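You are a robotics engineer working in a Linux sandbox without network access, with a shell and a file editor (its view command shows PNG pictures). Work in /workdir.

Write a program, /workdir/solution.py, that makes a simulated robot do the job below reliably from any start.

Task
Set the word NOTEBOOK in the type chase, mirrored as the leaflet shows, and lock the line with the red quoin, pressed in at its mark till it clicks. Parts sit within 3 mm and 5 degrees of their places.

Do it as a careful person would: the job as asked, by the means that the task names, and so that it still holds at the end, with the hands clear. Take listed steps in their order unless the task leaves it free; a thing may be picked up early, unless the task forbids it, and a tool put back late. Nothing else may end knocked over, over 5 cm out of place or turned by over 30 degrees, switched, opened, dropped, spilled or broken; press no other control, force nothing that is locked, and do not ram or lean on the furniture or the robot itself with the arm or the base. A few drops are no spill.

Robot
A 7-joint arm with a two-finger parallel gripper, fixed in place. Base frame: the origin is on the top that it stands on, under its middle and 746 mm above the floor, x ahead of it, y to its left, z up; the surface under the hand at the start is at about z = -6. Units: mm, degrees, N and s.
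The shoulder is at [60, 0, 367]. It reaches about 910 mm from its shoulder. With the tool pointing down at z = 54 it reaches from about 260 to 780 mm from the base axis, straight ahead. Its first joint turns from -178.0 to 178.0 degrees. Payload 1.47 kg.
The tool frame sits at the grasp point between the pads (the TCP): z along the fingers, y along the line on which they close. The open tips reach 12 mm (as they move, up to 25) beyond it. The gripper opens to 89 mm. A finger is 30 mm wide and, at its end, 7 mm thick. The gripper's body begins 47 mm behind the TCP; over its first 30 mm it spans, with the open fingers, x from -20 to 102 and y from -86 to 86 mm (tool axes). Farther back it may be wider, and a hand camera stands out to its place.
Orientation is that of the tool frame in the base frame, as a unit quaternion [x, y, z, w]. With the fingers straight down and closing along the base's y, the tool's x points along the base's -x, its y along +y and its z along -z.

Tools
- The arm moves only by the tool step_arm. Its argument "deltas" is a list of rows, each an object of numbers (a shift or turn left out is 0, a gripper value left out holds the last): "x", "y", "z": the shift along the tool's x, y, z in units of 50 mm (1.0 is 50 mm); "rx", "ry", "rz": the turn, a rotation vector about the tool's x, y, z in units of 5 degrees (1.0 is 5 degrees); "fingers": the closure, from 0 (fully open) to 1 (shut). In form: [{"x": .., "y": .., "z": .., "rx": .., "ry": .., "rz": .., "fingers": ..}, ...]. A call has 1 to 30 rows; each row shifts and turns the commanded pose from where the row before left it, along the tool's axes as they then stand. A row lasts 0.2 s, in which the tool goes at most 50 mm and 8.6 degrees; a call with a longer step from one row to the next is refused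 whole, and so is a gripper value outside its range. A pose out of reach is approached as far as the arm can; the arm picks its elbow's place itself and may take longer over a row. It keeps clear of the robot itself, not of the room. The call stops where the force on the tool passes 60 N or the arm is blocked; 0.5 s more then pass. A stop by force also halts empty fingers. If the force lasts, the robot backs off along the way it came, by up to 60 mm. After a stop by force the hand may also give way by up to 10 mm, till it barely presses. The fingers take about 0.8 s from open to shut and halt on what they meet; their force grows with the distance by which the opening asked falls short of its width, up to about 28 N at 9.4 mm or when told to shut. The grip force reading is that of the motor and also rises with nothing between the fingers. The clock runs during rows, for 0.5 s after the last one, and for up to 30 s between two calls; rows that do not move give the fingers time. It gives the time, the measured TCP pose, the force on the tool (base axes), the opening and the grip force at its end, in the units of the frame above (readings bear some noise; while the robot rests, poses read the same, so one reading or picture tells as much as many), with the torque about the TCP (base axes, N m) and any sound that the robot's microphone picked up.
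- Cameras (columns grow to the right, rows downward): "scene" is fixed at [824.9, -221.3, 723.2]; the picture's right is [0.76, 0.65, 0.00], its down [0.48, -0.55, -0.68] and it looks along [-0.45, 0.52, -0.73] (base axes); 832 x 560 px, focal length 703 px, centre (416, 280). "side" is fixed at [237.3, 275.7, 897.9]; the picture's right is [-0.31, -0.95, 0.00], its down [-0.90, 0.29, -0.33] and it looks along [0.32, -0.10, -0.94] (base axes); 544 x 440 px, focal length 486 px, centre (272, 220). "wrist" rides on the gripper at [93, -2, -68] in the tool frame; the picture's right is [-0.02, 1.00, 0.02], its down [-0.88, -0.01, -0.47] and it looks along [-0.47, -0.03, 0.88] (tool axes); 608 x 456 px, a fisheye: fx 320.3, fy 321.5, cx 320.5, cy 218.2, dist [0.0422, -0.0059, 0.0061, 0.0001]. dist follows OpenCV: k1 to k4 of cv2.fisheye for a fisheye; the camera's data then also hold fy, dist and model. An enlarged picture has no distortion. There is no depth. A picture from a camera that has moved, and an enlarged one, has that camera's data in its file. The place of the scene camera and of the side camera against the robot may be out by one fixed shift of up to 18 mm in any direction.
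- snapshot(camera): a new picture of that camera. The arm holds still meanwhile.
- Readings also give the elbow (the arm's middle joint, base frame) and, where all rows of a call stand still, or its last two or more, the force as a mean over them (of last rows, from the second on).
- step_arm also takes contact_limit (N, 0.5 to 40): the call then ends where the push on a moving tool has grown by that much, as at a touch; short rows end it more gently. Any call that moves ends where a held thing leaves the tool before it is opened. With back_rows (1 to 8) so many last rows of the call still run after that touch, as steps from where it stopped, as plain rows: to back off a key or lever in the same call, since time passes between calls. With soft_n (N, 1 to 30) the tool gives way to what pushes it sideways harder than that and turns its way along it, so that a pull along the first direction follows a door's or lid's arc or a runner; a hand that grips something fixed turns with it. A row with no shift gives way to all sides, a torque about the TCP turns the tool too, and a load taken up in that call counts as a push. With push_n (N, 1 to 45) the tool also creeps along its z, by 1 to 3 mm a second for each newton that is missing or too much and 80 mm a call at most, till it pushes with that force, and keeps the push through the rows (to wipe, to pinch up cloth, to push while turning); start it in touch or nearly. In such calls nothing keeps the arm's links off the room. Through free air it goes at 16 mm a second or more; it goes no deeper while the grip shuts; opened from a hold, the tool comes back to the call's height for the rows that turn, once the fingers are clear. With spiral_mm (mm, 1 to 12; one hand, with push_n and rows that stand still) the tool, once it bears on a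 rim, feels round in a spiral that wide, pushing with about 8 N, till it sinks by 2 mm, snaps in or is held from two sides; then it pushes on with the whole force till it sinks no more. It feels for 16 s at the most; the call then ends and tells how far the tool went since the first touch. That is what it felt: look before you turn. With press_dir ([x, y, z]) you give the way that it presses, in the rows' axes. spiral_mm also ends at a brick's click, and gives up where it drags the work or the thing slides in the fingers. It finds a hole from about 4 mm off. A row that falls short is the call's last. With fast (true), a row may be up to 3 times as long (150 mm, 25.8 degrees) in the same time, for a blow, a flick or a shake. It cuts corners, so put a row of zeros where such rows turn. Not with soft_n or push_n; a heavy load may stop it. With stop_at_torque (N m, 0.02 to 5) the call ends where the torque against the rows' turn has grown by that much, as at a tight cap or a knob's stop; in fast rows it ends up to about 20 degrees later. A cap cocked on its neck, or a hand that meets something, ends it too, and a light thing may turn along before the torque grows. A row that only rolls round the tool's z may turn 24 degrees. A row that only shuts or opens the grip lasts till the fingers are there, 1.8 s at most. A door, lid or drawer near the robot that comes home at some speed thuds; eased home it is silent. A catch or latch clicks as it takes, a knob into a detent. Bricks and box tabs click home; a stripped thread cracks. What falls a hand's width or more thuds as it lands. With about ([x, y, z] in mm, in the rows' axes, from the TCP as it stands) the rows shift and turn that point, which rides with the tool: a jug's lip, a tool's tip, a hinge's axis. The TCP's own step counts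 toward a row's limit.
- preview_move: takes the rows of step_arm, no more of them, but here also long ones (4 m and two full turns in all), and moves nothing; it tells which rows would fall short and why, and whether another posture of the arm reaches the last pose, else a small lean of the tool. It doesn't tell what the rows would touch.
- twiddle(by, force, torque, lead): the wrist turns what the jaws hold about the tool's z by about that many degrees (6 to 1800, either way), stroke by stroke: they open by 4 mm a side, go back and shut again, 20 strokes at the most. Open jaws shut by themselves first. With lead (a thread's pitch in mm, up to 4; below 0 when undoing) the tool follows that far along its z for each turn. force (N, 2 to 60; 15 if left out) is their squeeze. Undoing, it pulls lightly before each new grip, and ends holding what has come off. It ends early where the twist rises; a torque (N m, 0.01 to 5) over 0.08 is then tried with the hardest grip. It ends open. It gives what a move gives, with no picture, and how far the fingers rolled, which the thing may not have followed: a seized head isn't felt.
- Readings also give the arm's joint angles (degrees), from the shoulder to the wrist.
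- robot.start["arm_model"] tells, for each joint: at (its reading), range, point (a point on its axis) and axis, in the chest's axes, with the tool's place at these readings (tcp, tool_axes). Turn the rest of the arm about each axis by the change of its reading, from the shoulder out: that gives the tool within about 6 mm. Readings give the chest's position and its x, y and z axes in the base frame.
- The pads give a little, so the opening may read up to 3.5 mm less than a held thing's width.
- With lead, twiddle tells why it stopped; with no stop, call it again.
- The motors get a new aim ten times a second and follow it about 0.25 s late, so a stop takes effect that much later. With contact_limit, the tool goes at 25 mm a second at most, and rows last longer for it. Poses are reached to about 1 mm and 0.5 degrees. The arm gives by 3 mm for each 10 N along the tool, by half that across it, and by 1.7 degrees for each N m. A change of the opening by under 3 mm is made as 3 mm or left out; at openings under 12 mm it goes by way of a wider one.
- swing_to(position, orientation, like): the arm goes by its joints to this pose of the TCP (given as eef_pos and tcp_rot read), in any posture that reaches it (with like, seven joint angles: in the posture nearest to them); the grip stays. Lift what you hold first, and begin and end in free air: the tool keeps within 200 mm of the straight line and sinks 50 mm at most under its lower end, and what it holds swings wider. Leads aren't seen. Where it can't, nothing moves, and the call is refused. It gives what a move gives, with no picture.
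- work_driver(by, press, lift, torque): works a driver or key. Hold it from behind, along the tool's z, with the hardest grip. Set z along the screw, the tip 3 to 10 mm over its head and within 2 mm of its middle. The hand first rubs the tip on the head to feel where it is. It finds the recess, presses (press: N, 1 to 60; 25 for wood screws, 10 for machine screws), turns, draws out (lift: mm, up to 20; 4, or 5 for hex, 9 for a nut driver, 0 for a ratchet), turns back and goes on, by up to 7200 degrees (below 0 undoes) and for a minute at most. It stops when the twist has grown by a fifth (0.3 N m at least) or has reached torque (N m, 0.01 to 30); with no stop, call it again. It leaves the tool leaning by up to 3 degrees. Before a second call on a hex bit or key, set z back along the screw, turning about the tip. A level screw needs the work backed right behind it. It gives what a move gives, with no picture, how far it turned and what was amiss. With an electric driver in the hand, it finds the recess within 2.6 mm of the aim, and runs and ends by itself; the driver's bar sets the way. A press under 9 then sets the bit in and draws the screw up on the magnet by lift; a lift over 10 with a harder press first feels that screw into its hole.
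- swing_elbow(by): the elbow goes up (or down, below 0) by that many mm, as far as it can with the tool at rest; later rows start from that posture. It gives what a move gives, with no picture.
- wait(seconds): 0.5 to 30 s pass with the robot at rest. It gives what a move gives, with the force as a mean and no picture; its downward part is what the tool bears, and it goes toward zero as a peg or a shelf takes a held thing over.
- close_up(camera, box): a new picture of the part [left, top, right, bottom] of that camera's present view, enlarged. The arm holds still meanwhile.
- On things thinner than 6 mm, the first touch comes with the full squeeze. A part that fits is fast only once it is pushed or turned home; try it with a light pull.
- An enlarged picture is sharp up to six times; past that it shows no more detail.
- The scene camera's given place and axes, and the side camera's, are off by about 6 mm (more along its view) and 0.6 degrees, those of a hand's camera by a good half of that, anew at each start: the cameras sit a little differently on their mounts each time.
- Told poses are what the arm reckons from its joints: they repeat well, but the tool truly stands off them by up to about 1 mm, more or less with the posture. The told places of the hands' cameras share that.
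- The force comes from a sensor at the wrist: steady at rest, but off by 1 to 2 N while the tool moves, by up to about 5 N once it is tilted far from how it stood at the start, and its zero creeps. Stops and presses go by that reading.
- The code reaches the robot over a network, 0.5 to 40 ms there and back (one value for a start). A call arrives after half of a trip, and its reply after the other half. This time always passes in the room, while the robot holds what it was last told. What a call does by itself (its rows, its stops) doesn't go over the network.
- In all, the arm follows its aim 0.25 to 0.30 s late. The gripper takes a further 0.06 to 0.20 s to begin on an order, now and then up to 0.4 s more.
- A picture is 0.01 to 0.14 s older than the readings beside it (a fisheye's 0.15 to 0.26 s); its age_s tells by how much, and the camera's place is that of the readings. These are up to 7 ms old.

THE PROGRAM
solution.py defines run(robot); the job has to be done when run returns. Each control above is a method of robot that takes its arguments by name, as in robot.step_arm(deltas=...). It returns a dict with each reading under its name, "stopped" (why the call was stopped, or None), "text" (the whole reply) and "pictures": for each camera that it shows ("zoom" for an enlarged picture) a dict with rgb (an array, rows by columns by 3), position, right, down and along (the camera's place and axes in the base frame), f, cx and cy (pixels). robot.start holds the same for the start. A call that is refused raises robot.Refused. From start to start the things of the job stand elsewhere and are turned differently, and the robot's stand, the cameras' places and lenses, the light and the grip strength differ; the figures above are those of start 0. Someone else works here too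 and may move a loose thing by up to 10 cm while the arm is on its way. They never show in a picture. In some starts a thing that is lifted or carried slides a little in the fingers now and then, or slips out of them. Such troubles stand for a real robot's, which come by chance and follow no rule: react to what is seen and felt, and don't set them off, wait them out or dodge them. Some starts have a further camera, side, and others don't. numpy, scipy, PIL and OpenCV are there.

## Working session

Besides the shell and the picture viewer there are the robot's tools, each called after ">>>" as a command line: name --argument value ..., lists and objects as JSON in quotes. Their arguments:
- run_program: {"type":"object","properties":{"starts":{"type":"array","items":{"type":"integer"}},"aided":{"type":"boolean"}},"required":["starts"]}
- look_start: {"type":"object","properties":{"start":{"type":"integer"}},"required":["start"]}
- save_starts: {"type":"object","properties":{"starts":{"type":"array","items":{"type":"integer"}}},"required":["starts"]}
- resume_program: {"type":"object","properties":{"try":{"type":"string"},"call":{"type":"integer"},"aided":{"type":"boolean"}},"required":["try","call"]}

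Start 0 reads:
time_s: 0.0
eef_pos: [370.7, 126.5, 253.4]
tcp_rot: [0.0, 1.0, 0.0, 0.0]
wrist_force: [0.0, 0.0, 0.0]
moment: [0.0, 0.0, 0.0]
opening: 88.8
grip_force: 0.1
joint angles: [66.6, -27.9, -43.4, 149.3, -23.4, 54.0, -139.0]
elbow: [51.9, -108.9, 643.9]
chest position: [-0.0, -0.1, 367.1]
chest axes: [[1.0, -0.0002, 0.0], [0.0002, 1.0, 0.0], [0.0, 0.0, 1.0]]
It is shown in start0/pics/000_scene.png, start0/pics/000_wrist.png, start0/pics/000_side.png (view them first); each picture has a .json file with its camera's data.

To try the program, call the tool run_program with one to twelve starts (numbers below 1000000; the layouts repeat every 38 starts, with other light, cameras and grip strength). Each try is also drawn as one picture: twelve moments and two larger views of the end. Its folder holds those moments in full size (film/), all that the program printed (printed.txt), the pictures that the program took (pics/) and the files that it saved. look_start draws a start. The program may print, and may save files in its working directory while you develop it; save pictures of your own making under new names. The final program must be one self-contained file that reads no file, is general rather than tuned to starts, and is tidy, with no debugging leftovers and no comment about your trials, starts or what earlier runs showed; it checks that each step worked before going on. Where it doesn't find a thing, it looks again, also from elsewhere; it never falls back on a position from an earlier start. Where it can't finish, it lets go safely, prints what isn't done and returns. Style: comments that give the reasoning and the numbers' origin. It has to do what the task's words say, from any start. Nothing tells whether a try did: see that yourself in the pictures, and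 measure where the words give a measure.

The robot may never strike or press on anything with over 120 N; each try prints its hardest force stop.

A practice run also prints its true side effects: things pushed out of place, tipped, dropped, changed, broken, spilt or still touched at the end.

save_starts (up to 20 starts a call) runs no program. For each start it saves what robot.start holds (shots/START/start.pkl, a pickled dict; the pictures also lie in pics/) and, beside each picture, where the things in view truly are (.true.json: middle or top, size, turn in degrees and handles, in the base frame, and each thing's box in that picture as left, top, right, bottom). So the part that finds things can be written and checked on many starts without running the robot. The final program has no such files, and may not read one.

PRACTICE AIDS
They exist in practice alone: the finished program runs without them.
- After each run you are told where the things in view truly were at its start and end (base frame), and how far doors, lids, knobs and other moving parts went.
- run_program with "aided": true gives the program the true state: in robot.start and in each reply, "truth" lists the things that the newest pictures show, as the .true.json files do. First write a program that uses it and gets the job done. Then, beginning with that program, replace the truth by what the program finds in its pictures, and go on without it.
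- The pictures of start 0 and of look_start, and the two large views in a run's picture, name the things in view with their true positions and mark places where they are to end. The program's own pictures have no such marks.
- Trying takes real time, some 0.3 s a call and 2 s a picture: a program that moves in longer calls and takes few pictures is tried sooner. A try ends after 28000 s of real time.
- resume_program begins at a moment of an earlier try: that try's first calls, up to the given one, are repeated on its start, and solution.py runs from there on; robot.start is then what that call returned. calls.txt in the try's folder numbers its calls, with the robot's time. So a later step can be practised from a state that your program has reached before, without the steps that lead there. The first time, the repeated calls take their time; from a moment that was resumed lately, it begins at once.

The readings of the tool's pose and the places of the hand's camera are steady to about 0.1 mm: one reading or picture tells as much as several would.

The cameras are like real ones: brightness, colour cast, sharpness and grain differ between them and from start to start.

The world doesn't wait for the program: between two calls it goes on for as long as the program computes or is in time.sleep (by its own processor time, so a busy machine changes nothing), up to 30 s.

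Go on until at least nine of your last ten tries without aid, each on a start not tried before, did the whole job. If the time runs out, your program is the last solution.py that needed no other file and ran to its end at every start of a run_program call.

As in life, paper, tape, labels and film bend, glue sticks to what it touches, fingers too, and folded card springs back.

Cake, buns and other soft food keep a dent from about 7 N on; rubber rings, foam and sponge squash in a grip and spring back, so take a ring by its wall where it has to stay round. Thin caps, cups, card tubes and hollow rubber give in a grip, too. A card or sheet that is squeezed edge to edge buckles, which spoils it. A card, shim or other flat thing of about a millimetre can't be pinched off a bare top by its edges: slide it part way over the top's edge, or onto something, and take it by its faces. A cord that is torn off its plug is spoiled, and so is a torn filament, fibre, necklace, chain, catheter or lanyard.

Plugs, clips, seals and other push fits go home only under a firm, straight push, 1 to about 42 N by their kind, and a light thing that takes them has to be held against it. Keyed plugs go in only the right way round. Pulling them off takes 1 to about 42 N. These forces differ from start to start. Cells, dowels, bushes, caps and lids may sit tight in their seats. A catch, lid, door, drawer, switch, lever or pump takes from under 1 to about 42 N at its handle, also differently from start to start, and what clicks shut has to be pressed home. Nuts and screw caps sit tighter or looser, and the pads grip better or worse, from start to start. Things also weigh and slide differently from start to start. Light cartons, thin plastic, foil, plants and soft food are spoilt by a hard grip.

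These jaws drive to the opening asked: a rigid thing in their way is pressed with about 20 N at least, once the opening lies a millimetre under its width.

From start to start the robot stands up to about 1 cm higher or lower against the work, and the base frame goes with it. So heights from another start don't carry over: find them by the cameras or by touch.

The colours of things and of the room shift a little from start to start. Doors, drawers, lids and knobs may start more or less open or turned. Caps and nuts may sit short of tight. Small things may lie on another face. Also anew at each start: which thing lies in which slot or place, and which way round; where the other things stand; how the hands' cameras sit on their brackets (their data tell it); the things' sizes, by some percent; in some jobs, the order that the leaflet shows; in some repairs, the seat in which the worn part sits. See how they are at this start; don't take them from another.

```bash
cd /workdir && ls -laR . | head -50 && cat start0/pics/*.json
```

```text
.:
total 16
drwxr-xr-x  4 agent agent 4096 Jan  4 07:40 .
drwxr-xr-x 22 root  root  4096 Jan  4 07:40 ..
drwxr-xr-x  2 agent agent 4096 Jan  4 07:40 pics
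drwxr-xr-x  3 agent agent 4096 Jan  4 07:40 start0

./pics:
total 8
drwxr-xr-x 2 agent agent 4096 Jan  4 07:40 .
drwxr-xr-x 4 agent agent 4096 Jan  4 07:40 ..

./start0:
total 12
drwxr-xr-x 3 agent agent 4096 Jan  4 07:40 .
drwxr-xr-x 4 agent agent 4096 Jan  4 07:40 ..
drwxr-xr-x 2 agent agent 4096 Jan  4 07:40 pics

./start0/pics:
total 1356
drwxr-xr-x 2 agent agent   4096 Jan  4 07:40 .
drwxr-xr-x 3 agent agent   4096 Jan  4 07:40 ..
-rw-r--r-- 1 agent agent    193 Jan  1  1970 000_scene.json
-rw-r--r-- 1 agent agent 641270 Jan  1  1970 000_scene.png
-rw-r--r-- 1 agent agent    196 Jan  1  1970 000_side.json
-rw-r--r-- 1 agent agent 309554 Jan  1  1970 000_side.png
-rw-r--r-- 1 agent agent    271 Jan  1  1970 000_wrist.json
-rw-r--r-- 1 agent agent 411008 Jan  1  1970 000_wrist.png
{"position": [824.9, -221.3, 723.2], "right": [0.756, 0.6546, 0.0], "down": [0.4779, -0.552, -0.6833], "along": [-0.4473, 0.5166, -0.7302], "f": 702.8, "cx": 416.0, "cy": 280.0, "age_s": 0.075}{"position": [237.3, 275.7, 897.9], "right": [-0.3087, -0.9512, 0.0], "down": [-0.8974, 0.2912, -0.3316], "along": [0.3154, -0.1024, -0.9434], "f": 485.7, "cx": 272.0, "cy": 220.0, "age_s": 0.095}{"position": [277.3, 124.0, 322.7], "right": [0.0261, 0.9994, -0.0233], "down": [0.8842, -0.0122, 0.467], "along": [0.4664, -0.0328, -0.884], "f": 320.3, "cx": 320.5, "cy": 218.2, "fy": 321.5, "dist": [0.0422, -0.0059, 0.0061, 0.0001], "model": "fisheye", "age_s": 0.222}
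```

View /workdir/start0/pics/000_scene.png

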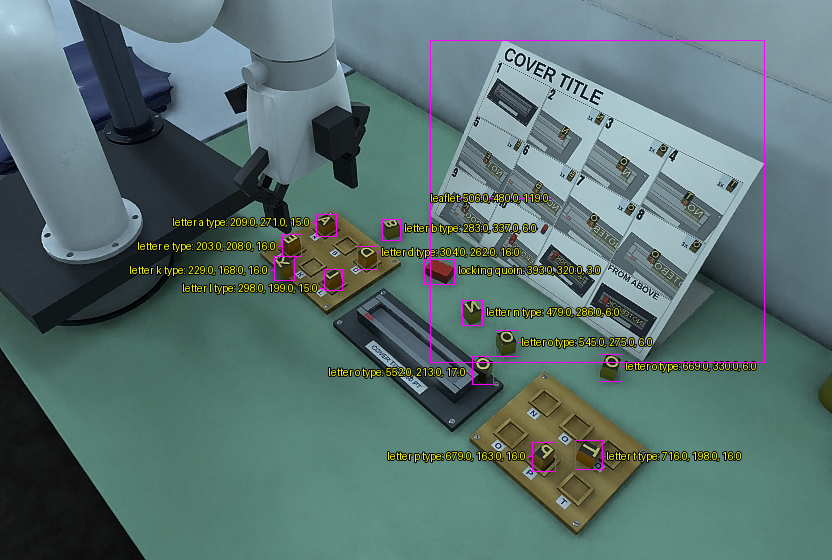

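View /workdir/start0/pics/000_wrist.png

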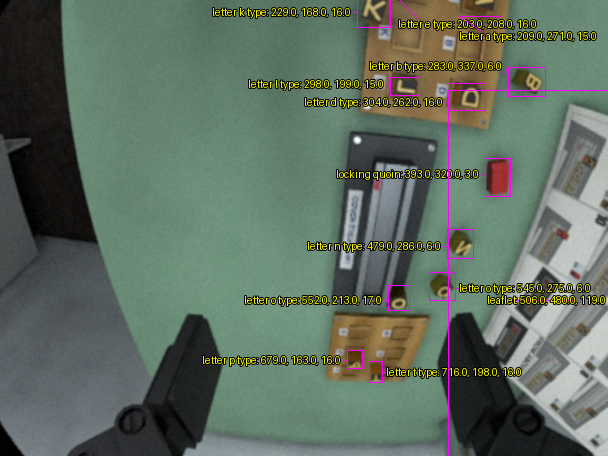

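View /workdir/start0/pics/000_side.png

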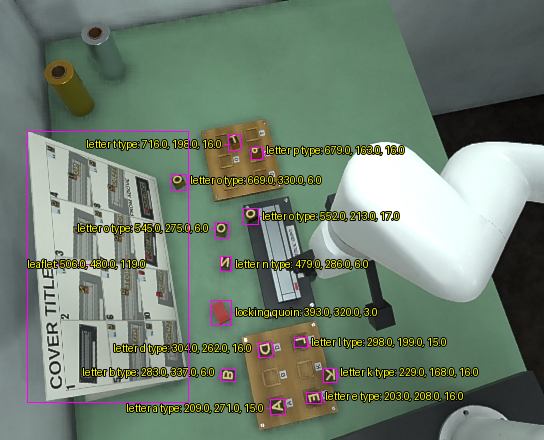

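>>> save_starts --starts '[0,1,2,3,4,5,6,7,8,9,10,11,12,13,14,15,16,17,18,19]'

```text
shots/0: start.pkl, pics/000_scene.true.json, pics/000_wrist.true.json, pics/000_side.true.json
shots/1: start.pkl, pics/000_scene.true.json, pics/000_wrist.true.json, pics/000_side.true.json
shots/2: start.pkl, pics/000_scene.true.json, pics/000_wrist.true.json, pics/000_side.true.json
shots/3: start.pkl, pics/000_scene.true.json, pics/000_wrist.true.json, pics/000_side.true.json
shots/4: start.pkl, pics/000_scene.true.json, pics/000_wrist.true.json, pics/000_side.true.json
shots/5: start.pkl, pics/000_scene.true.json, pics/000_wrist.true.json, pics/000_side.true.json
shots/6: start.pkl, pics/000_scene.true.json, pics/000_wrist.true.json, pics/000_side.true.json
shots/7: start.pkl, pics/000_scene.true.json, pics/000_wrist.true.json, pics/000_side.true.json
shots/8: start.pkl, pics/000_scene.true.json, pics/000_wrist.true.json, pics/000_side.true.json
shots/9: start.pkl, pics/000_scene.true.json, pics/000_wrist.true.json, pics/000_side.true.json
shots/10: start.pkl, pics/000_scene.true.json, pics/000_wrist.true.json, pics/000_side.true.json
shots/11: start.pkl, pics/000_scene.true.json, pics/000_wrist.true.json, pics/000_side.true.json
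shots/12: start.pkl, pics/000_scene.true.json, pics/000_wrist.true.json, pics/000_side.true.json
shots/13: start.pkl, pics/000_scene.true.json, pics/000_wrist.true.json, pics/000_side.true.json
shots/14: start.pkl, pics/000_scene.true.json, pics/000_wrist.true.json, pics/000_side.true.json
shots/15: start.pkl, pics/000_scene.true.json, pics/000_wrist.true.json, pics/000_side.true.json
shots/16: start.pkl, pics/000_scene.true.json, pics/000_wrist.true.json, pics/000_side.true.json
shots/17: start.pkl, pics/000_scene.true.json, pics/000_wrist.true.json, pics/000_side.true.json
shots/18: start.pkl, pics/000_scene.true.json, pics/000_wrist.true.json, pics/000_side.true.json
shots/19: start.pkl, pics/000_scene.true.json, pics/000_wrist.true.json, pics/000_side.true.json
```

```bash
cd /workdir && ls -R shots | head -40; nproc; free -g; python3 -c "import cv2, scipy, numpy, PIL; print(cv2.__version__, scipy.__version__, numpy.__version__, PIL.__version__)"; pip list 2>/dev/null; fc-list | head
```

```text
shots:
0
1
10
11
12
13
14
15
16
17
18
19
2
3
4
5
6
7
8
9

shots/0:
pics
start.pkl

shots/0/pics:
000_scene.json
000_scene.png
000_scene.true.json
000_side.json
000_side.png
000_side.true.json
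000_wrist.json
000_wrist.png
000_wrist.true.json

shots/1:
pics
start.pkl
2
               total        used        free      shared  buff/cache   available
Mem:               3           0           3           0           0           3
Swap:              0           0           0
4.12.0 1.16.1 2.3.5 12.3.0bash: fc-list: command not found
```

>>> save_starts --starts '[20,21,22,23,24,25,26,27,28,29,30,31,32,33,34,35,36,37]'

```text
shots/20: start.pkl, pics/000_scene.true.json, pics/000_wrist.true.json, pics/000_side.true.json
shots/21: start.pkl, pics/000_scene.true.json, pics/000_wrist.true.json, pics/000_side.true.json
shots/22: start.pkl, pics/000_scene.true.json, pics/000_wrist.true.json, pics/000_side.true.json
shots/23: start.pkl, pics/000_scene.true.json, pics/000_wrist.true.json, pics/000_side.true.json
shots/24: start.pkl, pics/000_scene.true.json, pics/000_wrist.true.json, pics/000_side.true.json
shots/25: start.pkl, pics/000_scene.true.json, pics/000_wrist.true.json, pics/000_side.true.json
shots/26: start.pkl, pics/000_scene.true.json, pics/000_wrist.true.json, pics/000_side.true.json
shots/27: start.pkl, pics/000_scene.true.json, pics/000_wrist.true.json, pics/000_side.true.json
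shots/28: start.pkl, pics/000_scene.true.json, pics/000_wrist.true.json, pics/000_side.true.json
shots/29: start.pkl, pics/000_scene.true.json, pics/000_wrist.true.json, pics/000_side.true.json
shots/30: start.pkl, pics/000_scene.true.json, pics/000_wrist.true.json, pics/000_side.true.json
shots/31: start.pkl, pics/000_scene.true.json, pics/000_wrist.true.json, pics/000_side.true.json
shots/32: start.pkl, pics/000_scene.true.json, pics/000_wrist.true.json, pics/000_side.true.json
shots/33: start.pkl, pics/000_scene.true.json, pics/000_wrist.true.json, pics/000_side.true.json
shots/34: start.pkl, pics/000_scene.true.json, pics/000_wrist.true.json, pics/000_side.true.json
shots/35: start.pkl, pics/000_scene.true.json, pics/000_wrist.true.json, pics/000_side.true.json
shots/36: start.pkl, pics/000_scene.true.json, pics/000_wrist.true.json, pics/000_side.true.json
shots/37: start.pkl, pics/000_scene.true.json, pics/000_wrist.true.json, pics/000_side.true.json
```

```bash
cd /workdir && cat shots/0/pics/000_scene.true.json; echo; python3 -c "
import pickle
s=pickle.load(open('shots/0/start.pkl','rb'))
for k,v in s.items():
    if k!='pictures': print(k,v)
    else:
        for c,p in v.items(): print(c,{a:(b if a!='rgb' else b.shape) for a,b in p.items()})
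"; find / -name "*.ttf" -o -name "*.otf" 2>/dev/null | head; python3 --version; which gcc g++ cc
```

```text
{"time_s": 0.0, "things": [{"name": "letter n type", "centre": [479.0, 286.0, 6.0], "size": [18.0, 22.0, 24.0], "yaw": 69.0, "tilt": 0, "foot_top_z": [-6.0, 18.0], "box": [462, 300, 482, 325]}, {"name": "letter o type", "centre": [545.0, 275.0, 6.0], "size": [19.0, 22.0, 24.0], "yaw": 60.0, "tilt": 0, "foot_top_z": [-6.0, 18.0], "box": [495, 330, 517, 356]}, {"name": "letter t type", "centre": [716.0, 198.0, 16.0], "size": [16.0, 22.0, 24.0], "yaw": -84.0, "tilt": 0, "foot_top_z": [4.0, 28.0], "box": [575, 440, 602, 469]}, {"name": "letter e type", "centre": [203.0, 208.0, 16.0], "size": [14.0, 22.0, 24.0], "yaw": -5.0, "tilt": 0, "foot_top_z": [4.0, 28.0], "box": [282, 234, 301, 256]}, {"name": "letter b type", "centre": [283.0, 337.0, 6.0], "size": [17.0, 22.0, 24.0], "yaw": 158.0, "tilt": 0, "foot_top_z": [-6.0, 18.0], "box": [382, 219, 400, 240]}, {"name": "letter o type", "centre": [669.0, 330.0, 6.0], "size": [19.0, 22.0, 24.0], "yaw": 16.0, "tilt": 0, "foot_top_z": [-6.0, 18.0], "box": [599, 354, 621, 381]}, {"name": "letter o type", "centre": [552.0, 213.0, 17.0], "size": [19.0, 22.0, 24.0], "yaw": -168.0, "tilt": 0, "foot_top_z": [5.0, 29.0], "box": [472, 356, 493, 384]}, {"name": "letter k type", "centre": [229.0, 168.0, 16.0], "size": [18.0, 22.0, 24.0], "yaw": -106.0, "tilt": 0, "foot_top_z": [4.0, 28.0], "box": [274, 256, 294, 280]}, {"name": "locking quoin", "centre": [393.0, 320.0, 3.0], "size": [17.0, 22.0, 37.0], "yaw": -171.0, "tilt": 90, "foot_top_z": [-6.0, 11.0], "box": [424, 259, 454, 284]}, {"name": "letter l type", "centre": [298.0, 199.0, 15.0], "size": [13.0, 21.0, 22.0], "yaw": -5.0, "tilt": 0, "foot_top_z": [4.0, 26.0], "box": [324, 269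, 342, 290]}, {"name": "letter d type", "centre": [304.0, 262.0, 16.0], "size": [20.0, 21.0, 23.0], "yaw": -5.0, "tilt": 0, "foot_top_z": [4.0, 27.0], "box": [357, 246, 377, 269]}, {"name": "letter a type", "centre": [209.0, 271.0, 15.0], "size": [20.0, 22.0, 22.0], "yaw": -5.0, "tilt": 0, "foot_top_z": [4.0, 26.0], "box": [316, 214, 336, 236]}, {"name": "letter p type", "centre": [679.0, 163.0, 16.0], "size": [14.0, 21.0, 24.0], "yaw": -5.0, "tilt": 0, "foot_top_z": [4.0, 28.0], "box": [532, 442, 555, 471]}, {"name": "leaflet", "centre": [506.0, 480.0, 119.0], "size": [396.0, 182.0, 250.0], "yaw": -5.0, "tilt": 0, "foot_top_z": [-6.0, 244.0], "box": [430, 40, 764, 362]}]}
stopped None
text time_s: 0.0
eef_pos: [370.7, 126.5, 253.4]
tcp_rot: [0.0, 1.0, 0.0, 0.0]
wrist_force: [0.0, 0.0, 0.0]
moment: [0.0, 0.0, 0.0]
opening: 88.8
grip_force: 0.1
joint angles: [66.6, -27.9, -43.4, 149.3, -23.4, 54.0, -139.0]
elbow: [51.9, -108.9, 643.9]
chest position: [-0.0, -0.1, 367.1]
chest axes: [[1.0, -0.0002, 0.0], [0.0002, 1.0, 0.0], [0.0, 0.0, 1.0]]
time_s 0.0
eef_pos [370.7, 126.5, 253.4]
tcp_rot [0.0, 1.0, 0.0, 0.0]
wrist_force [0.0, 0.0, 0.0]
moment [0.0, 0.0, 0.0]
opening 88.8
grip_force 0.1
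joint angles [66.6, -27.9, -43.4, 149.3, -23.4, 54.0, -139.0]
elbow [51.9, -108.9, 643.9]
chest position [-0.0, -0.1, 367.1]
chest axes [[1.0, -0.0002, 0.0], [0.0002, 1.0, 0.0], [0.0, 0.0, 1.0]]
scene {'position': array([ 824.9, -221.3,  723.2]), 'right': array([0.756 , 0.6546, 0.    ]), 'down': array([ 0.4779, -0.552 , -0.6833]), 'along': array([-0.4473,  0.5166, -0.7302]), 'f': 702.8, 'cx': 416.0, 'cy': 280.0, 'age_s': 0.075, 'rgb': (560, 832, 3)}
wrist {'position': array([277.3, 124. , 322.7]), 'right': array([ 0.0261,  0.9994, -0.0233]), 'down': array([ 0.8842, -0.0122,  0.467 ]), 'along': array([ 0.4664, -0.0328, -0.884 ]), 'f': 320.3, 'cx': 320.5, 'cy': 218.2, 'fy': 321.5, 'dist': array([ 0.0422, -0.0059,  0.0061,  0.0001]), 'model': 'fisheye', 'age_s': 0.222, 'rgb': (456, 608, 3)}
side {'position': array([237.3, 275.7, 897.9]), 'right': array([-0.3087, -0.9512,  0.    ]), 'down': array([-0.8974,  0.2912, -0.3316]), 'along': array([ 0.3154, -0.1024, -0.9434]), 'f': 485.7, 'cx': 272.0, 'cy': 220.0, 'age_s': 0.095, 'rgb': (440, 544, 3)}
arm_model {'at': [66.63, -27.88, -43.42, 149.34, -23.43, 54.02, -139.02], 'range': [[-175.0, 175.0], [-116.0, 118.0], [-175.0, 175.0], [-3.0, 181.0], [-175.0, 175.0], [-95.0, 178.0], [-175.0, 175.0]], 'point': [[60.0, 0.0, 0.0], [60.0, 0.0, 0.0], [5.7, -125.8, 259.0], [52.2, -109.1, 276.9], [313.2, 76.8, 133.3], [313.2, 76.8, 133.3], [370.6, 126.6, 36.4]], 'axis': [[0.0, 0.0, 1.0], [-0.918, 0.3966, 0.0], [-0.1855, -0.4292, 0.8839], [-0.4257, 0.8458, 0.3214], [0.6112, 0.5307, -0.5871], [-0.6559, 0.7548, -0.0005], [0.0007, -0.0001, -1.0]], 'slides': [False, False, False, False, False, False, False], 'tcp': [370.7, 126.6, -113.4], 'tool_axes': [[-1.0, -0.0002, -0.0007], [-0.0002, 1.0, -0.0001], [0.0007, -0.0001, -1.0]]}
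Python 3.13.15which: no gcc in (/usr/local/sbin:/usr/local/bin:/usr/sbin:/usr/bin:/sbin:/bin)
which: no g++ in (/usr/local/sbin:/usr/local/bin:/usr/sbin:/usr/bin:/sbin:/bin)
which: no cc in (/usr/local/sbin:/usr/local/bin:/usr/sbin:/usr/bin:/sbin:/bin)
```

```bash
cd /workdir && mkdir -p dev && python3 -c "
import cv2, numpy as np
for g in range(0,38,6):
    ims=[]
    for s in range(g,g+6):
        im=cv2.imread(f'shots/{s%38}/pics/000_scene.png'); im=cv2.resize(im,(832,560)); cv2.putText(im,str(s),(10,40),0,1.2,(0,0,255),2); ims.append(im)
    cv2.imwrite(f'dev/m{g}.jpg',np.vstack([np.hstack(ims[i:i+2]) for i in (0,2,4)]),[1,90])
"
python3 -c "
import json,pickle
for s in range(38):
    st=pickle.load(open(f'/workdir/shots/{s}/start.pkl','rb'))
    T={}
    for c in st['pictures']:
        for t in json.load(open(f'/workdir/shots/{s}/pics/000_{c}.true.json'))['things']:
            T[(t['name'],tuple(t.get('centre',[0])))]=t
    print(s,st['eef_pos'],st['tcp_rot'],list(st['pictures']),[p['rgb'].shape for p in st['pictures'].values()],st['pictures']['scene']['position'])
    if s<5:
      for t in T.values(): print('   ',t['name'],t.get('centre'),t.get('size'),t.get('yaw'),t.get('tilt'),t.get('foot_top_z'))
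"

```

```text
0 [370.7, 126.5, 253.4] [0.0, 1.0, 0.0, 0.0] ['scene', 'wrist', 'side'] [(560, 832, 3), (456, 608, 3), (440, 544, 3)] [ 824.9 -221.3  723.2]
    letter n type [479.0, 286.0, 6.0] [18.0, 22.0, 24.0] 69.0 0 [-6.0, 18.0]
    letter o type [545.0, 275.0, 6.0] [19.0, 22.0, 24.0] 60.0 0 [-6.0, 18.0]
    letter t type [716.0, 198.0, 16.0] [16.0, 22.0, 24.0] -84.0 0 [4.0, 28.0]
    letter e type [203.0, 208.0, 16.0] [14.0, 22.0, 24.0] -5.0 0 [4.0, 28.0]
    letter b type [283.0, 337.0, 6.0] [17.0, 22.0, 24.0] 158.0 0 [-6.0, 18.0]
    letter o type [669.0, 330.0, 6.0] [19.0, 22.0, 24.0] 16.0 0 [-6.0, 18.0]
    letter o type [552.0, 213.0, 17.0] [19.0, 22.0, 24.0] -168.0 0 [5.0, 29.0]
    letter k type [229.0, 168.0, 16.0] [18.0, 22.0, 24.0] -106.0 0 [4.0, 28.0]
    locking quoin [393.0, 320.0, 3.0] [17.0, 22.0, 37.0] -171.0 90 [-6.0, 11.0]
    letter l type [298.0, 199.0, 15.0] [13.0, 21.0, 22.0] -5.0 0 [4.0, 26.0]
    letter d type [304.0, 262.0, 16.0] [20.0, 21.0, 23.0] -5.0 0 [4.0, 27.0]
    letter a type [209.0, 271.0, 15.0] [20.0, 22.0, 22.0] -5.0 0 [4.0, 26.0]
    letter p type [679.0, 163.0, 16.0] [14.0, 21.0, 24.0] -5.0 0 [4.0, 28.0]
    leaflet [506.0, 480.0, 119.0] [396.0, 182.0, 250.0] -5.0 0 [-6.0, 244.0]
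1 [228.5, 402.5, 296.4] [0.0, 1.0, 0.0, 0.0] ['scene', 'wrist', 'side'] [(560, 832, 3), (456, 608, 3), (440, 544, 3)] [ 120.  -282.9  870.6]
    letter n type [628.0, 222.0, 5.0] [17.0, 21.0, 23.0] -147.0 0 [-6.0, 17.0]
    letter o type [657.0, 76.0, 15.0] [19.0, 21.0, 23.0] -5.0 0 [4.0, 27.0]
    letter t type [809.0, 161.0, 5.0] [15.0, 21.0, 23.0] -77.0 0 [-6.0, 17.0]
    letter e type [182.0, 94.0, 15.0] [14.0, 21.0, 23.0] -7.0 0 [4.0, 27.0]
    letter b type [252.0, 216.0, 5.0] [16.0, 21.0, 23.0] 5.0 0 [-6.0, 17.0]
    letter o type [722.0, 163.0, 5.0] [19.0, 21.0, 23.0] -56.0 0 [-6.0, 17.0]
    letter o type [562.0, 27.0, 10.0] [19.0, 21.0, 23.0] -69.0 29 [-7.0, 27.0]
    letter k type [203.0, 24.0, 4.0] [18.0, 21.0, 23.0] 170.0 90 [-6.0, 15.0]
    locking quoin [424.0, 177.0, 2.0] [16.0, 21.0, 36.0] -175.0 90 [-6.0, 10.0]
    leaflet [401.0, 348.0, 116.0] [389.0, 178.0, 246.0] 2.0 0 [-6.0, 239.0]
    letter a type [190.0, 157.0, 15.0] [19.0, 20.0, 24.0] -7.0 0 [4.0, 27.0]
    letter d type [285.0, 146.0, 15.0] [21.0, 22.0, 22.0] -7.0 0 [4.0, 26.0]
    letter l type [278.0, 83.0, 15.0] [13.0, 21.0, 23.0] -7.0 0 [4.0, 26.0]
2 [390.8, -289.0, 307.7] [0.0, 1.0, 0.0, 0.001] ['scene', 'wrist', 'side'] [(560, 832, 3), (456, 608, 3), (440, 544, 3)] [-141.3 -153.3  820. ]
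    letter n type [473.0, -180.0, 5.0] [17.0, 22.0, 24.0] -71.0 0 [-7.0, 17.0]
    letter o type [587.0, -302.0, 15.0] [19.0, 22.0, 24.0] 106.0 0 [3.0, 27.0]
    letter t type [444.0, -526.0, 5.0] [16.0, 22.0, 24.0] -96.0 0 [-7.0, 17.0]
    letter e type [222.0, -62.0, 15.0] [14.0, 22.0, 24.0] -39.0 0 [3.0, 27.0]
    letter b type [338.0, 8.0, 5.0] [17.0, 22.0, 24.0] 2.0 0 [-7.0, 17.0]
    letter o type [657.0, -364.0, 15.0] [19.0, 22.0, 24.0] 142.0 0 [3.0, 27.0]
    letter o type [457.0, -345.0, 7.0] [19.0, 22.0, 24.0] 137.0 55 [-7.0, 22.0]
    letter k type [262.0, -72.0, 15.0] [18.0, 22.0, 24.0] -52.0 0 [3.0, 27.0]
    locking quoin [413.0, -133.0, 1.0] [16.0, 21.0, 37.0] -33.0 90 [-7.0, 9.0]
    letter p type [543.0, -385.0, 16.0] [15.0, 21.0, 25.0] -43.0 0 [3.0, 28.0]
    letter l type [264.0, -124.0, 15.0] [13.0, 21.0, 24.0] -43.0 0 [3.0, 27.0]
    letter d type [308.0, -78.0, 15.0] [22.0, 23.0, 24.0] -43.0 0 [3.0, 27.0]
    leaflet [615.0, -60.0, 127.0] [425.0, 195.0, 268.0] -43.0 0 [-7.0, 261.0]
    letter a type [238.0, -12.0, 14.0] [20.0, 22.0, 23.0] -43.0 0 [3.0, 26.0]
3 [467.3, 258.1, 256.3] [0.001, 1.0, -0.001, 0.0] ['scene', 'wrist', 'side'] [(560, 832, 3), (456, 608, 3), (440, 544, 3)] [  70.5 -640.   543.2]
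    letter n type [663.0, 291.0, 4.0] [16.0, 20.0, 22.0] 53.0 0 [-7.0, 15.0]
    letter o type [704.0, 168.0, 14.0] [17.0, 20.0, 22.0] 13.0 0 [3.0, 25.0]
    letter t type [746.0, 51.0, 4.0] [14.0, 20.0, 22.0] 20.0 0 [-7.0, 15.0]
    letter e type [225.0, 64.0, 4.0] [13.0, 20.0, 22.0] 47.0 0 [-7.0, 15.0]
    letter b type [251.0, 253.0, 14.0] [15.0, 20.0, 22.0] -6.0 0 [3.0, 25.0]
    letter o type [725.0, 267.0, 3.0] [17.0, 20.0, 22.0] 13.0 90 [-7.0, 13.0]
    letter o type [499.0, 255.0, 4.0] [17.0, 20.0, 22.0] -140.0 0 [-7.0, 15.0]
    letter k type [223.0, 210.0, 14.0] [17.0, 20.0, 22.0] -16.0 0 [3.0, 25.0]
    locking quoin [545.0, 282.0, 1.0] [15.0, 20.0, 34.0] 120.0 90 [-7.0, 8.0]
    leaflet [442.0, 459.0, 124.0] [415.0, 190.0, 262.0] -5.0 0 [-7.0, 255.0]
    letter d type [299.0, 247.0, 14.0] [20.0, 21.0, 22.0] -6.0 0 [3.0, 25.0]
    letter l type [290.0, 183.0, 15.0] [12.0, 20.0, 22.0] -5.0 0 [3.0, 26.0]
    letter p type [672.0, 143.0, 15.0] [14.0, 21.0, 23.0] -6.0 0 [3.0, 27.0]
    letter a type [203.0, 258.0, 16.0] [19.0, 21.0, 25.0] -6.0 0 [3.0, 28.0]
4 [456.5, 77.6, 267.3] [0.0, 1.0, 0.0, 0.0] ['scene', 'wrist', 'side'] [(560, 832, 3), (456, 608, 3), (440, 544, 3)] [-283.7  259.2  584.8]
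    letter n type [569.0, 445.0, 3.0] [16.0, 20.0, 22.0] 61.0 0 [-8.0, 14.0]
    letter o type [634.0, 452.0, 3.0] [18.0, 20.0, 22.0] -144.0 0 [-8.0, 14.0]
    letter t type [721.0, 334.0, 2.0] [15.0, 20.0, 22.0] 97.0 90 [-8.0, 12.0]
    letter e type [142.0, 258.0, 13.0] [13.0, 20.0, 22.0] 5.0 0 [2.0, 24.0]
    letter b type [146.0, 432.0, 3.0] [16.0, 20.0, 22.0] 136.0 0 [-8.0, 14.0]
    letter o type [716.0, 405.0, 2.0] [18.0, 20.0, 22.0] -56.0 90 [-8.0, 12.0]
    letter o type [425.0, 190.0, 3.0] [18.0, 20.0, 22.0] 130.0 0 [-8.0, 14.0]
    letter k type [190.0, 262.0, 13.0] [17.0, 20.0, 22.0] 5.0 0 [2.0, 24.0]
    locking quoin [440.0, 376.0, -1.0] [15.0, 20.0, 35.0] -91.0 90 [-8.0, 7.0]
    letter p type [615.0, 301.0, 13.0] [14.0, 21.0, 22.0] 11.0 0 [2.0, 24.0]
    letter l type [241.0, 267.0, 13.0] [12.0, 20.0, 23.0] 15.0 0 [2.0, 24.0]
    letter d type [232.0, 330.0, 14.0] [21.0, 22.0, 24.0] 5.0 0 [2.0, 26.0]
5 [461.6, -40.8, 310.0] [0.0, 1.0, 0.0, 0.001] ['scene', 'wrist', 'side'] [(560, 832, 3), (456, 608, 3), (440, 544, 3)] [-117.7  491.4  587.3]
6 [444.9, -136.0, 331.4] [0.001, 1.0, 0.0, 0.0] ['scene', 'wrist', 'side'] [(560, 832, 3), (456, 608, 3), (440, 544, 3)] [ 951.1 -206.6  854.6]
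7 [517.1, 134.7, 244.5] [-0.003, 1.0, 0.0, 0.001] ['scene', 'wrist', 'side'] [(560, 832, 3), (456, 608, 3), (440, 544, 3)] [ 965.5 -354.2  689.8]
8 [258.2, 454.1, 294.0] [0.0, 1.0, 0.0, 0.0] ['scene', 'wrist', 'side'] [(560, 832, 3), (456, 608, 3), (440, 544, 3)] [-143.5  373.9  703. ]
9 [191.1, -470.7, 344.3] [0.0, 1.0, 0.0, 0.0] ['scene', 'wrist', 'side'] [(560, 832, 3), (456, 608, 3), (440, 544, 3)] [ 512.7 -769.5  820.2]
10 [430.1, 290.1, 350.4] [0.0, 1.0, 0.0, 0.0] ['scene', 'wrist', 'side'] [(560, 832, 3), (456, 608, 3), (440, 544, 3)] [ 857.8 -282.5  701.4]
11 [531.7, -54.8, 248.6] [0.0, 1.0, 0.0, 0.001] ['scene', 'wrist', 'side'] [(560, 832, 3), (456, 608, 3), (440, 544, 3)] [ 904.4 -139.4  815. ]
12 [461.8, 22.9, 278.5] [0.001, 1.0, 0.0, 0.0] ['scene', 'wrist', 'side'] [(560, 832, 3), (456, 608, 3), (440, 544, 3)] [-73.1 361.4 731. ]
13 [442.7, 135.2, 324.1] [0.0, 1.0, 0.0, 0.0] ['scene', 'wrist', 'side'] [(560, 832, 3), (456, 608, 3), (440, 544, 3)] [ 783.  -342.4  802.3]
14 [114.4, -473.6, 266.5] [0.0, 1.0, -0.001, 0.0] ['scene', 'wrist', 'side'] [(560, 832, 3), (456, 608, 3), (440, 544, 3)] [393.4  65.3 846.7]
15 [395.9, 102.6, 354.8] [0.001, 1.0, 0.0, 0.001] ['scene', 'wrist', 'side'] [(560, 832, 3), (456, 608, 3), (440, 544, 3)] [-252.4 -237.   592.3]
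16 [301.4, -207.8, 337.2] [0.0, 1.0, 0.0, 0.0] ['scene', 'wrist', 'side'] [(560, 832, 3), (456, 608, 3), (440, 544, 3)] [-56.4 331.  545.6]
17 [277.4, -304.8, 344.2] [0.001, 1.0, 0.0, 0.0] ['scene', 'wrist', 'side'] [(560, 832, 3), (456, 608, 3), (440, 544, 3)] [   5.4  578.9 1030.6]
18 [366.9, 364.7, 289.9] [0.0, 1.0, 0.0, 0.0] ['scene', 'wrist', 'side'] [(560, 832, 3), (456, 608, 3), (440, 544, 3)] [  92.8 -262.8  792.6]
19 [449.8, 110.6, 299.4] [0.0, 1.0, 0.0, 0.0] ['scene', 'wrist', 'side'] [(560, 832, 3), (456, 608, 3), (440, 544, 3)] [ 823.3 -238.8  777.9]
20 [273.5, -283.9, 263.6] [0.0, 1.0, 0.0, 0.0] ['scene', 'wrist', 'side'] [(560, 832, 3), (456, 608, 3), (440, 544, 3)] [ 320.1 -854.5  785. ]
21 [340.9, 241.1, 263.4] [0.0, 1.0, 0.0, 0.0] ['scene', 'wrist', 'side'] [(560, 832, 3), (456, 608, 3), (440, 544, 3)] [ -89.5 -314.3  635.9]
22 [518.0, 127.8, 243.0] [-0.003, 1.0, -0.003, 0.001] ['scene', 'wrist', 'side'] [(560, 832, 3), (456, 608, 3), (440, 544, 3)] [-156.7  535.9  600.8]
23 [409.7, 83.4, 327.6] [0.0, 1.0, -0.001, 0.001] ['scene', 'wrist', 'side'] [(560, 832, 3), (456, 608, 3), (440, 544, 3)] [808.3 -39.7 833.3]
24 [474.2, -246.3, 260.2] [-0.001, 1.0, -0.001, 0.0] ['scene', 'wrist', 'side'] [(560, 832, 3), (456, 608, 3), (440, 544, 3)] [-257.1 -335.8  617.7]
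25 [462.5, 9.1, 296.9] [0.001, 1.0, 0.0, 0.0] ['scene', 'wrist', 'side'] [(560, 832, 3), (456, 608, 3), (440, 544, 3)] [-105.8   25.   753. ]
26 [462.1, -153.4, 337.4] [0.0, 1.0, 0.0, 0.0] ['scene', 'wrist', 'side'] [(560, 832, 3), (456, 608, 3), (440, 544, 3)] [970.2 -57.4 807.6]
27 [452.5, 98.5, 271.1] [0.0, 1.0, 0.0, 0.0] ['scene', 'wrist', 'side'] [(560, 832, 3), (456, 608, 3), (440, 544, 3)] [-147.4   36.2  603.9]
28 [237.0, 279.8, 256.6] [0.001, 1.0, -0.001, -0.001] ['scene', 'wrist', 'side'] [(560, 832, 3), (456, 608, 3), (440, 544, 3)] [877.1 -70.4 732.5]
29 [461.4, 31.6, 258.8] [0.001, 1.0, 0.0, -0.001] ['scene', 'wrist', 'side'] [(560, 832, 3), (456, 608, 3), (440, 544, 3)] [-89.3 505.  598.6]
30 [421.9, -21.2, 344.4] [0.0, 1.0, 0.0, -0.001] ['scene', 'wrist', 'side'] [(560, 832, 3), (456, 608, 3), (440, 544, 3)] [ 229.5 -479.3  538.8]
31 [453.9, 89.9, 350.1] [0.0, 1.0, 0.0, 0.0] ['scene', 'wrist', 'side'] [(560, 832, 3), (456, 608, 3), (440, 544, 3)] [-44.7 288.6 758.8]
32 [456.6, 75.8, 338.0] [0.001, 1.0, 0.0, 0.0] ['scene', 'wrist', 'side'] [(560, 832, 3), (456, 608, 3), (440, 544, 3)] [ 59.4  17.2 838.4]
33 [453.0, 96.6, 321.0] [0.0, 1.0, 0.0, 0.0] ['scene', 'wrist', 'side'] [(560, 832, 3), (456, 608, 3), (440, 544, 3)] [-143.    54.   654.9]
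34 [295.7, 246.2, 265.1] [0.0, 1.0, -0.001, -0.001] ['scene', 'wrist', 'side'] [(560, 832, 3), (456, 608, 3), (440, 544, 3)] [844.2   1.3 775.4]
35 [454.7, 85.8, 351.6] [0.001, 1.0, 0.0, 0.0] ['scene', 'wrist', 'side'] [(560, 832, 3), (456, 608, 3), (440, 544, 3)] [ 86.3 409.5 851.2]
36 [508.6, -162.0, 258.8] [0.0, 1.0, 0.0, 0.0] ['scene', 'wrist', 'side'] [(560, 832, 3), (456, 608, 3), (440, 544, 3)] [378.7 215.3 740.3]
37 [289.7, -365.3, 292.6] [0.0, 1.0, 0.0, 0.0] ['scene', 'wrist', 'side'] [(560, 832, 3), (456, 608, 3), (440, 544, 3)] [ 612.2 -559.9  837.7]
```

View /workdir/dev/m0.jpg

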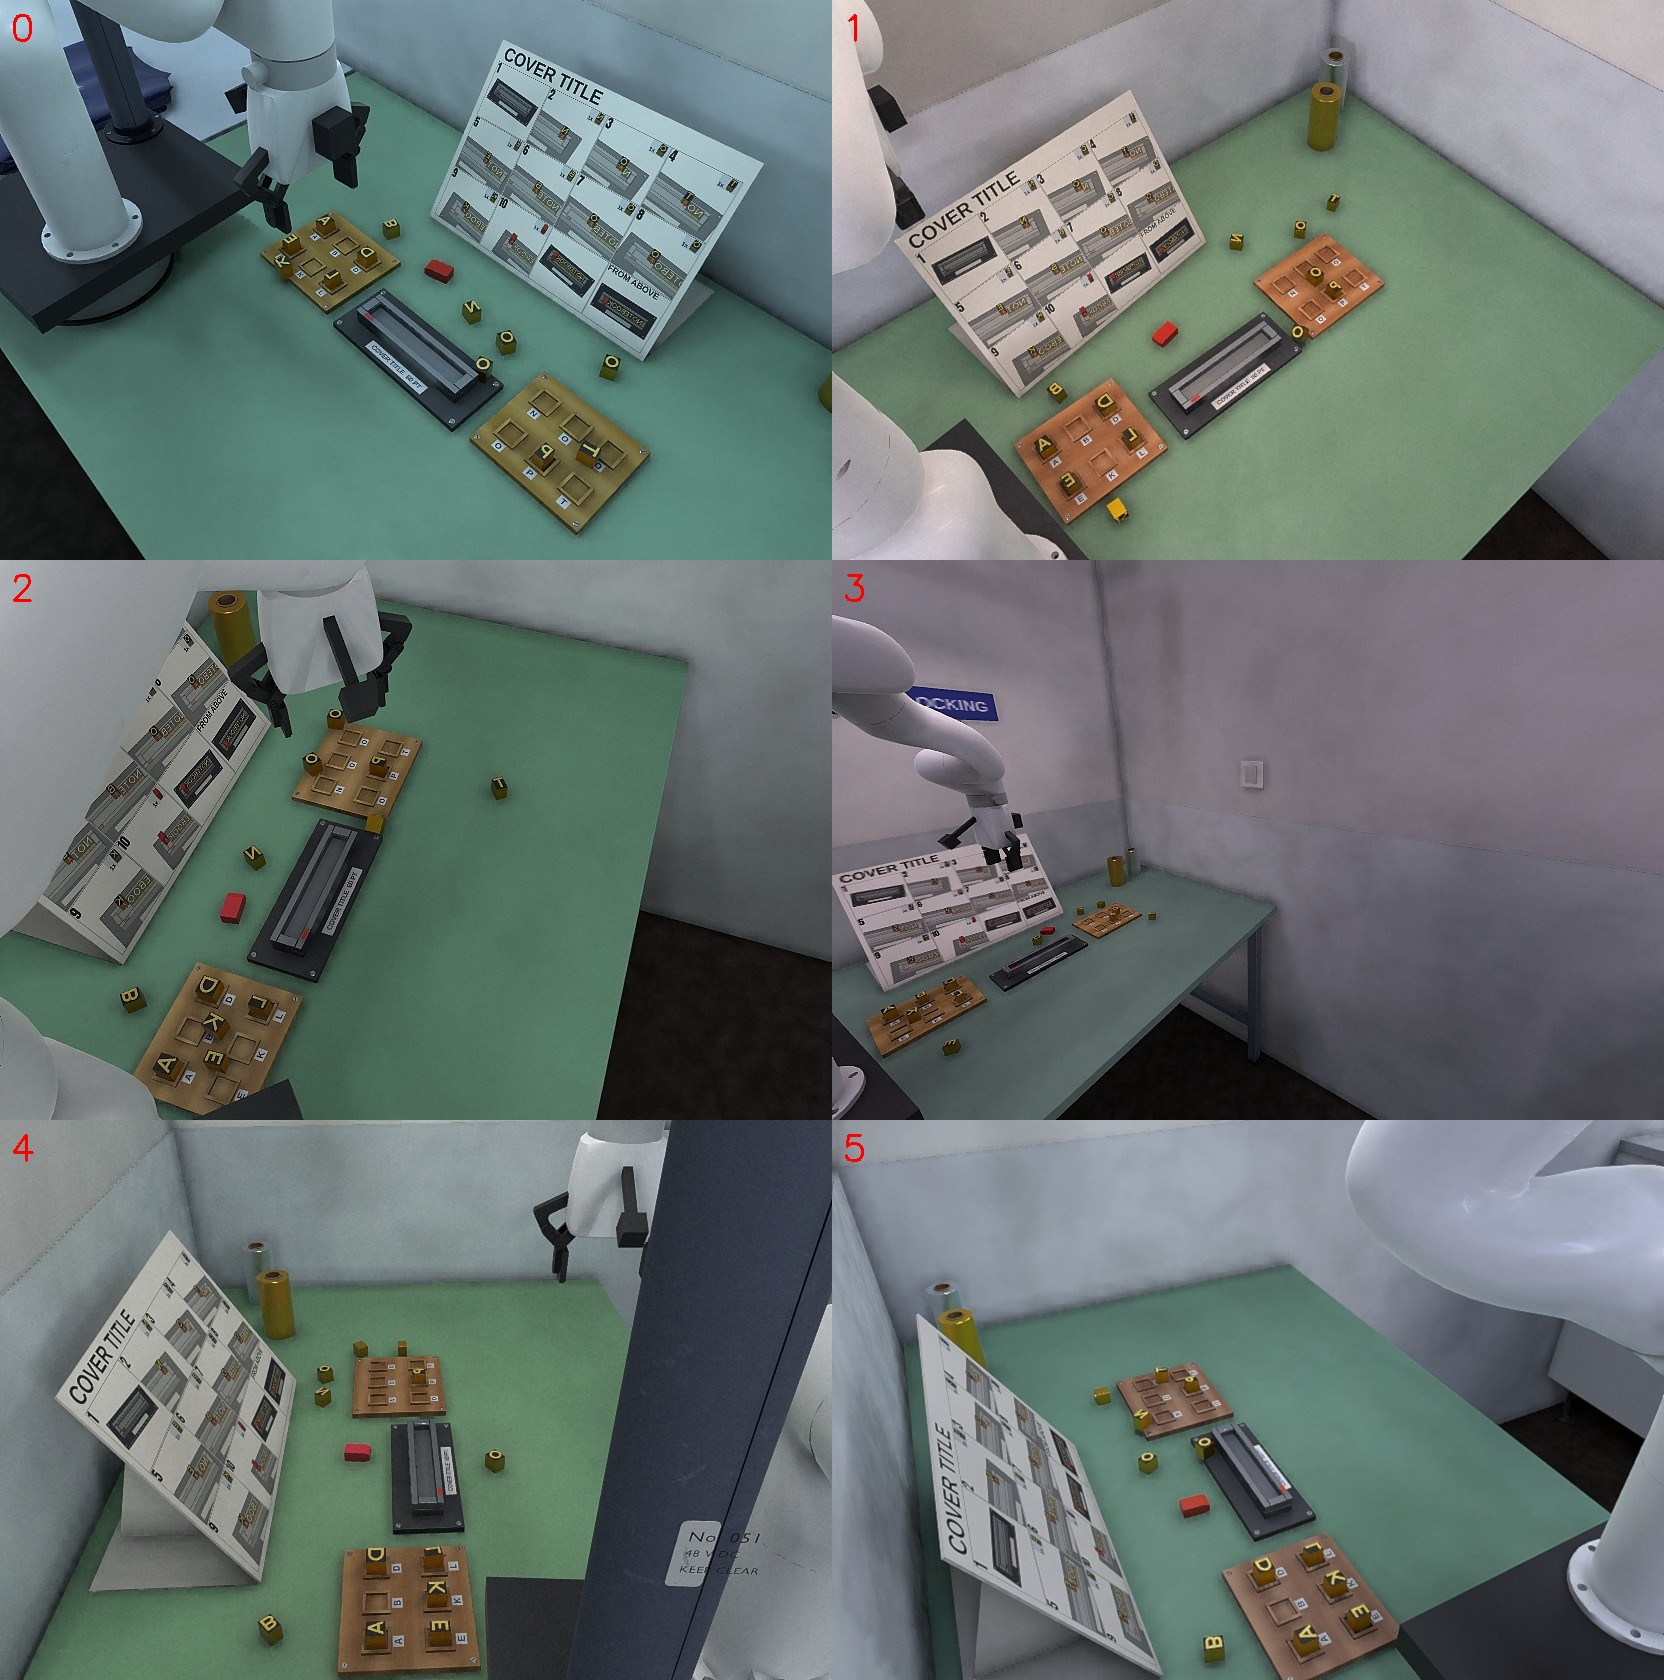

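```bash
cd /workdir && cat > dev/truth.py <<'E'
import json,pickle,glob
import numpy as np
def things(s):
    T={}
    for f in glob.glob(f'/workdir/shots/{s}/pics/000_*.true.json'):
        for t in json.load(open(f))['things']:
            T[(t['name'],tuple(t.get('centre',[0])))]=t
    return list(T.values())
def start(s): return pickle.load(open(f'/workdir/shots/{s}/start.pkl','rb'))
E
cd dev; python3 -c "
from truth import *
for s in range(38):
    T=things(s)
    o=[]
    for t in T:
        n=t['name'].replace('letter ','').replace(' type','')
        r=np.hypot(*t['centre'][:2])
        if n=='leaflet': o.insert(0,f'leaf{t[\"centre\"][:2]}{t[\"yaw\"]}')
        elif n=='locking quoin': o.append(f'Q{t[\"tilt\"]}h{t[\"foot_top_z\"][1]-t[\"foot_top_z\"][0]:.0f}{t[\"size\"]}')
        elif t['tilt']>2 or r>740 or r<230: o.append(f'{n}:t{t[\"tilt\"]} r{r:.0f} h{t[\"foot_top_z\"][1]-t[\"foot_top_z\"][0]:.0f}/{t[\"size\"][0]:.0f},{t[\"size\"][1]:.0f}')
    print(s,len(T),' | '.join(o))
"

```

```text
0 14 leaf[506.0, 480.0]-5.0 | t:t0 r743 h24/16,22 | o:t0 r746 h24/19,22 | Q90h17[17.0, 22.0, 37.0]
1 13 leaf[401.0, 348.0]2.0 | t:t0 r825 h23/15,21 | e:t0 r205 h23/14,21 | o:t0 r740 h23/19,21 | o:t29 r563 h34/19,21 | k:t90 r204 h21/18,21 | Q90h16[16.0, 21.0, 36.0]
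2 14 leaf[615.0, -60.0]-43.0 | o:t0 r751 h24/19,22 | o:t55 r573 h29/19,22 | Q90h16[16.0, 21.0, 37.0]
3 14 leaf[442.0, 459.0]-5.0 | t:t0 r748 h22/14,20 | o:t90 r773 h20/17,20 | Q90h15[15.0, 20.0, 34.0]
4 12 o:t0 r779 h22/18,20 | t:t90 r795 h20/15,20 | o:t90 r823 h20/18,20 | Q90h15[15.0, 20.0, 35.0]
5 12 t:t0 r765 h23/15,21 | o:t90 r802 h21/18,21 | Q90h16[16.0, 20.0, 35.0]
6 10 t:t0 r791 h22/15,20 | b:t90 r400 h15/15,20 | o:t0 r885 h22/18,20 | Q90h15[15.0, 20.0, 34.0]
7 14 leaf[449.0, 451.0]6.0 | o:t0 r786 h21/17,20 | Q90h15[15.0, 19.0, 33.0]
8 13 leaf[467.0, 426.0]-1.0 | o:t0 r811 h25/20,23 | k:t90 r224 h23/19,23 | Q90h17[17.0, 22.0, 39.0]
9 9 t:t90 r768 h21/15,21 | Q90h16[16.0, 20.0, 35.0]
10 14 leaf[399.0, 438.0]-7.0 | n:t0 r753 h25/18,23 | t:t90 r740 h16/16,23 | o:t90 r809 h20/20,23 | Q90h17[17.0, 22.0, 38.0]
11 11 o:t0 r761 h23/19,21 | t:t0 r755 h23/16,21 | b:t90 r435 h16/16,21 | o:t0 r852 h23/19,21 | Q90h16[16.0, 21.0, 36.0]
12 12 o:t0 r768 h24/19,22 | Q90h17[16.0, 21.0, 37.0]
13 14 leaf[342.0, 356.0]-5.0 | e:t0 r207 h25/14,22 | o:t0 r751 h25/19,22 | k:t90 r189 h19/18,22 | Q90h17[17.0, 22.0, 37.0] | a:t0 r209 h23/20,22
14 12 n:t90 r622 h16/16,20 | t:t90 r721 h20/15,20 | b:t90 r442 h15/15,20 | o:t0 r832 h22/18,20 | Q90h15[15.0, 20.0, 34.0]
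15 12 b:t90 r489 h15/16,20 | o:t0 r832 h22/18,20 | Q90h15[15.0, 20.0, 35.0]
16 13 Q90h15[15.0, 20.0, 34.0]
17 9 t:t0 r761 h22/14,20 | o:t0 r804 h22/17,20 | Q90h15[15.0, 19.0, 33.0]
18 14 leaf[401.0, 482.0]4.0 | o:t0 r757 h24/19,22 | o:t0 r803 h24/19,22 | Q90h17[16.0, 21.0, 37.0]
19 14 leaf[461.0, 399.0]-2.0 | t:t0 r755 h21/14,20 | o:t0 r746 h21/17,20 | Q90h15[15.0, 19.0, 33.0]
20 14 leaf[517.0, 25.0]-52.0 | o:t90 r648 h19/17,20 | e:t0 r210 h21/13,20 | k:t90 r200 h16/17,20 | Q90h15[15.0, 19.0, 34.0] | a:t0 r229 h22/21,23
21 14 leaf[383.0, 395.0]3.0 | n:t90 r546 h17/17,21 | o:t0 r774 h23/18,21 | k:t0 r203 h23/17,21 | Q90h16[16.0, 20.0, 35.0] | a:t0 r225 h23/18,20
22 13 leaf[431.0, 504.0]-8.0 | t:t0 r803 h22/15,20 | o:t0 r784 h22/18,20 | k:t0 r203 h22/17,20 | Q90h15[15.0, 20.0, 34.0]
23 11 o:t0 r761 h25/20,23 | t:t0 r782 h25/17,23 | o:t0 r829 h25/20,23 | Q90h17[17.0, 22.0, 39.0]
24 14 leaf[626.0, 80.0]-38.0 | t:t0 r775 h23/15,21 | o:t0 r788 h23/18,21 | Q90h16[16.0, 20.0, 35.0]
25 10 o:t0 r760 h24/19,22 | Q90h17[16.0, 21.0, 37.0]
26 9 n:t90 r650 h17/18,22 | o:t90 r727 h22/19,22 | t:t90 r820 h16/16,22 | o:t0 r780 h24/19,22 | k:t90 r297 h18/18,22 | Q90h16[16.0, 21.0, 37.0]
27 13 t:t0 r761 h21/15,20 | o:t90 r568 h19/18,20 | Q90h15[15.0, 20.0, 34.0]
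28 13 leaf[384.0, 552.0]-2.0 | n:t55 r612 h28/17,22 | o:t0 r746 h24/19,22 | o:t90 r494 h19/19,22 | Q90h17[16.0, 21.0, 37.0]
29 13 t:t90 r714 h21/16,21 | o:t0 r769 h23/19,21 | o:t90 r644 h18/19,21 | Q90h16[16.0, 21.0, 36.0]
30 11 n:t90 r559 h16/16,20 | b:t90 r385 h16/16,20 | o:t0 r781 h22/18,20 | Q90h15[15.0, 20.0, 35.0]
31 14 leaf[612.0, 402.0]2.0 | o:t0 r744 h22/18,21 | o:t90 r824 h20/18,21 | Q90h15[16.0, 20.0, 35.0]
32 12 o:t0 r758 h23/18,20 | t:t0 r809 h23/15,20 | o:t0 r874 h23/18,20 | o:t54 r632 h30/18,20 | k:t90 r332 h18/17,20 | Q90h16[15.0, 20.0, 35.0]
33 12 o:t90 r693 h19/19,22 | t:t0 r833 h24/16,22 | b:t90 r393 h17/17,22 | o:t0 r774 h24/19,22 | k:t90 r275 h22/18,22 | Q90h17[16.0, 21.0, 37.0]
34 13 leaf[422.0, 582.0]0.0 | n:t0 r747 h23/17,21 | o:t90 r741 h18/19,21 | o:t0 r811 h23/19,21 | o:t30 r662 h35/19,21 | k:t0 r781 h23/18,21 | Q90h16[16.0, 21.0, 36.0]
35 12 b:t90 r322 h15/15,20 | Q90h15[15.0, 19.0, 33.0]
36 13 leaf[571.0, -379.0]-90.0 | o:t0 r769 h23/18,21 | t:t90 r735 h15/15,21 | o:t0 r764 h23/18,21 | Q90h15[16.0, 20.0, 35.0]
37 10 t:t90 r713 h16/16,22 | e:t0 r210 h24/14,22 | o:t90 r737 h19/19,22 | Q90h17[17.0, 22.0, 37.0]
```

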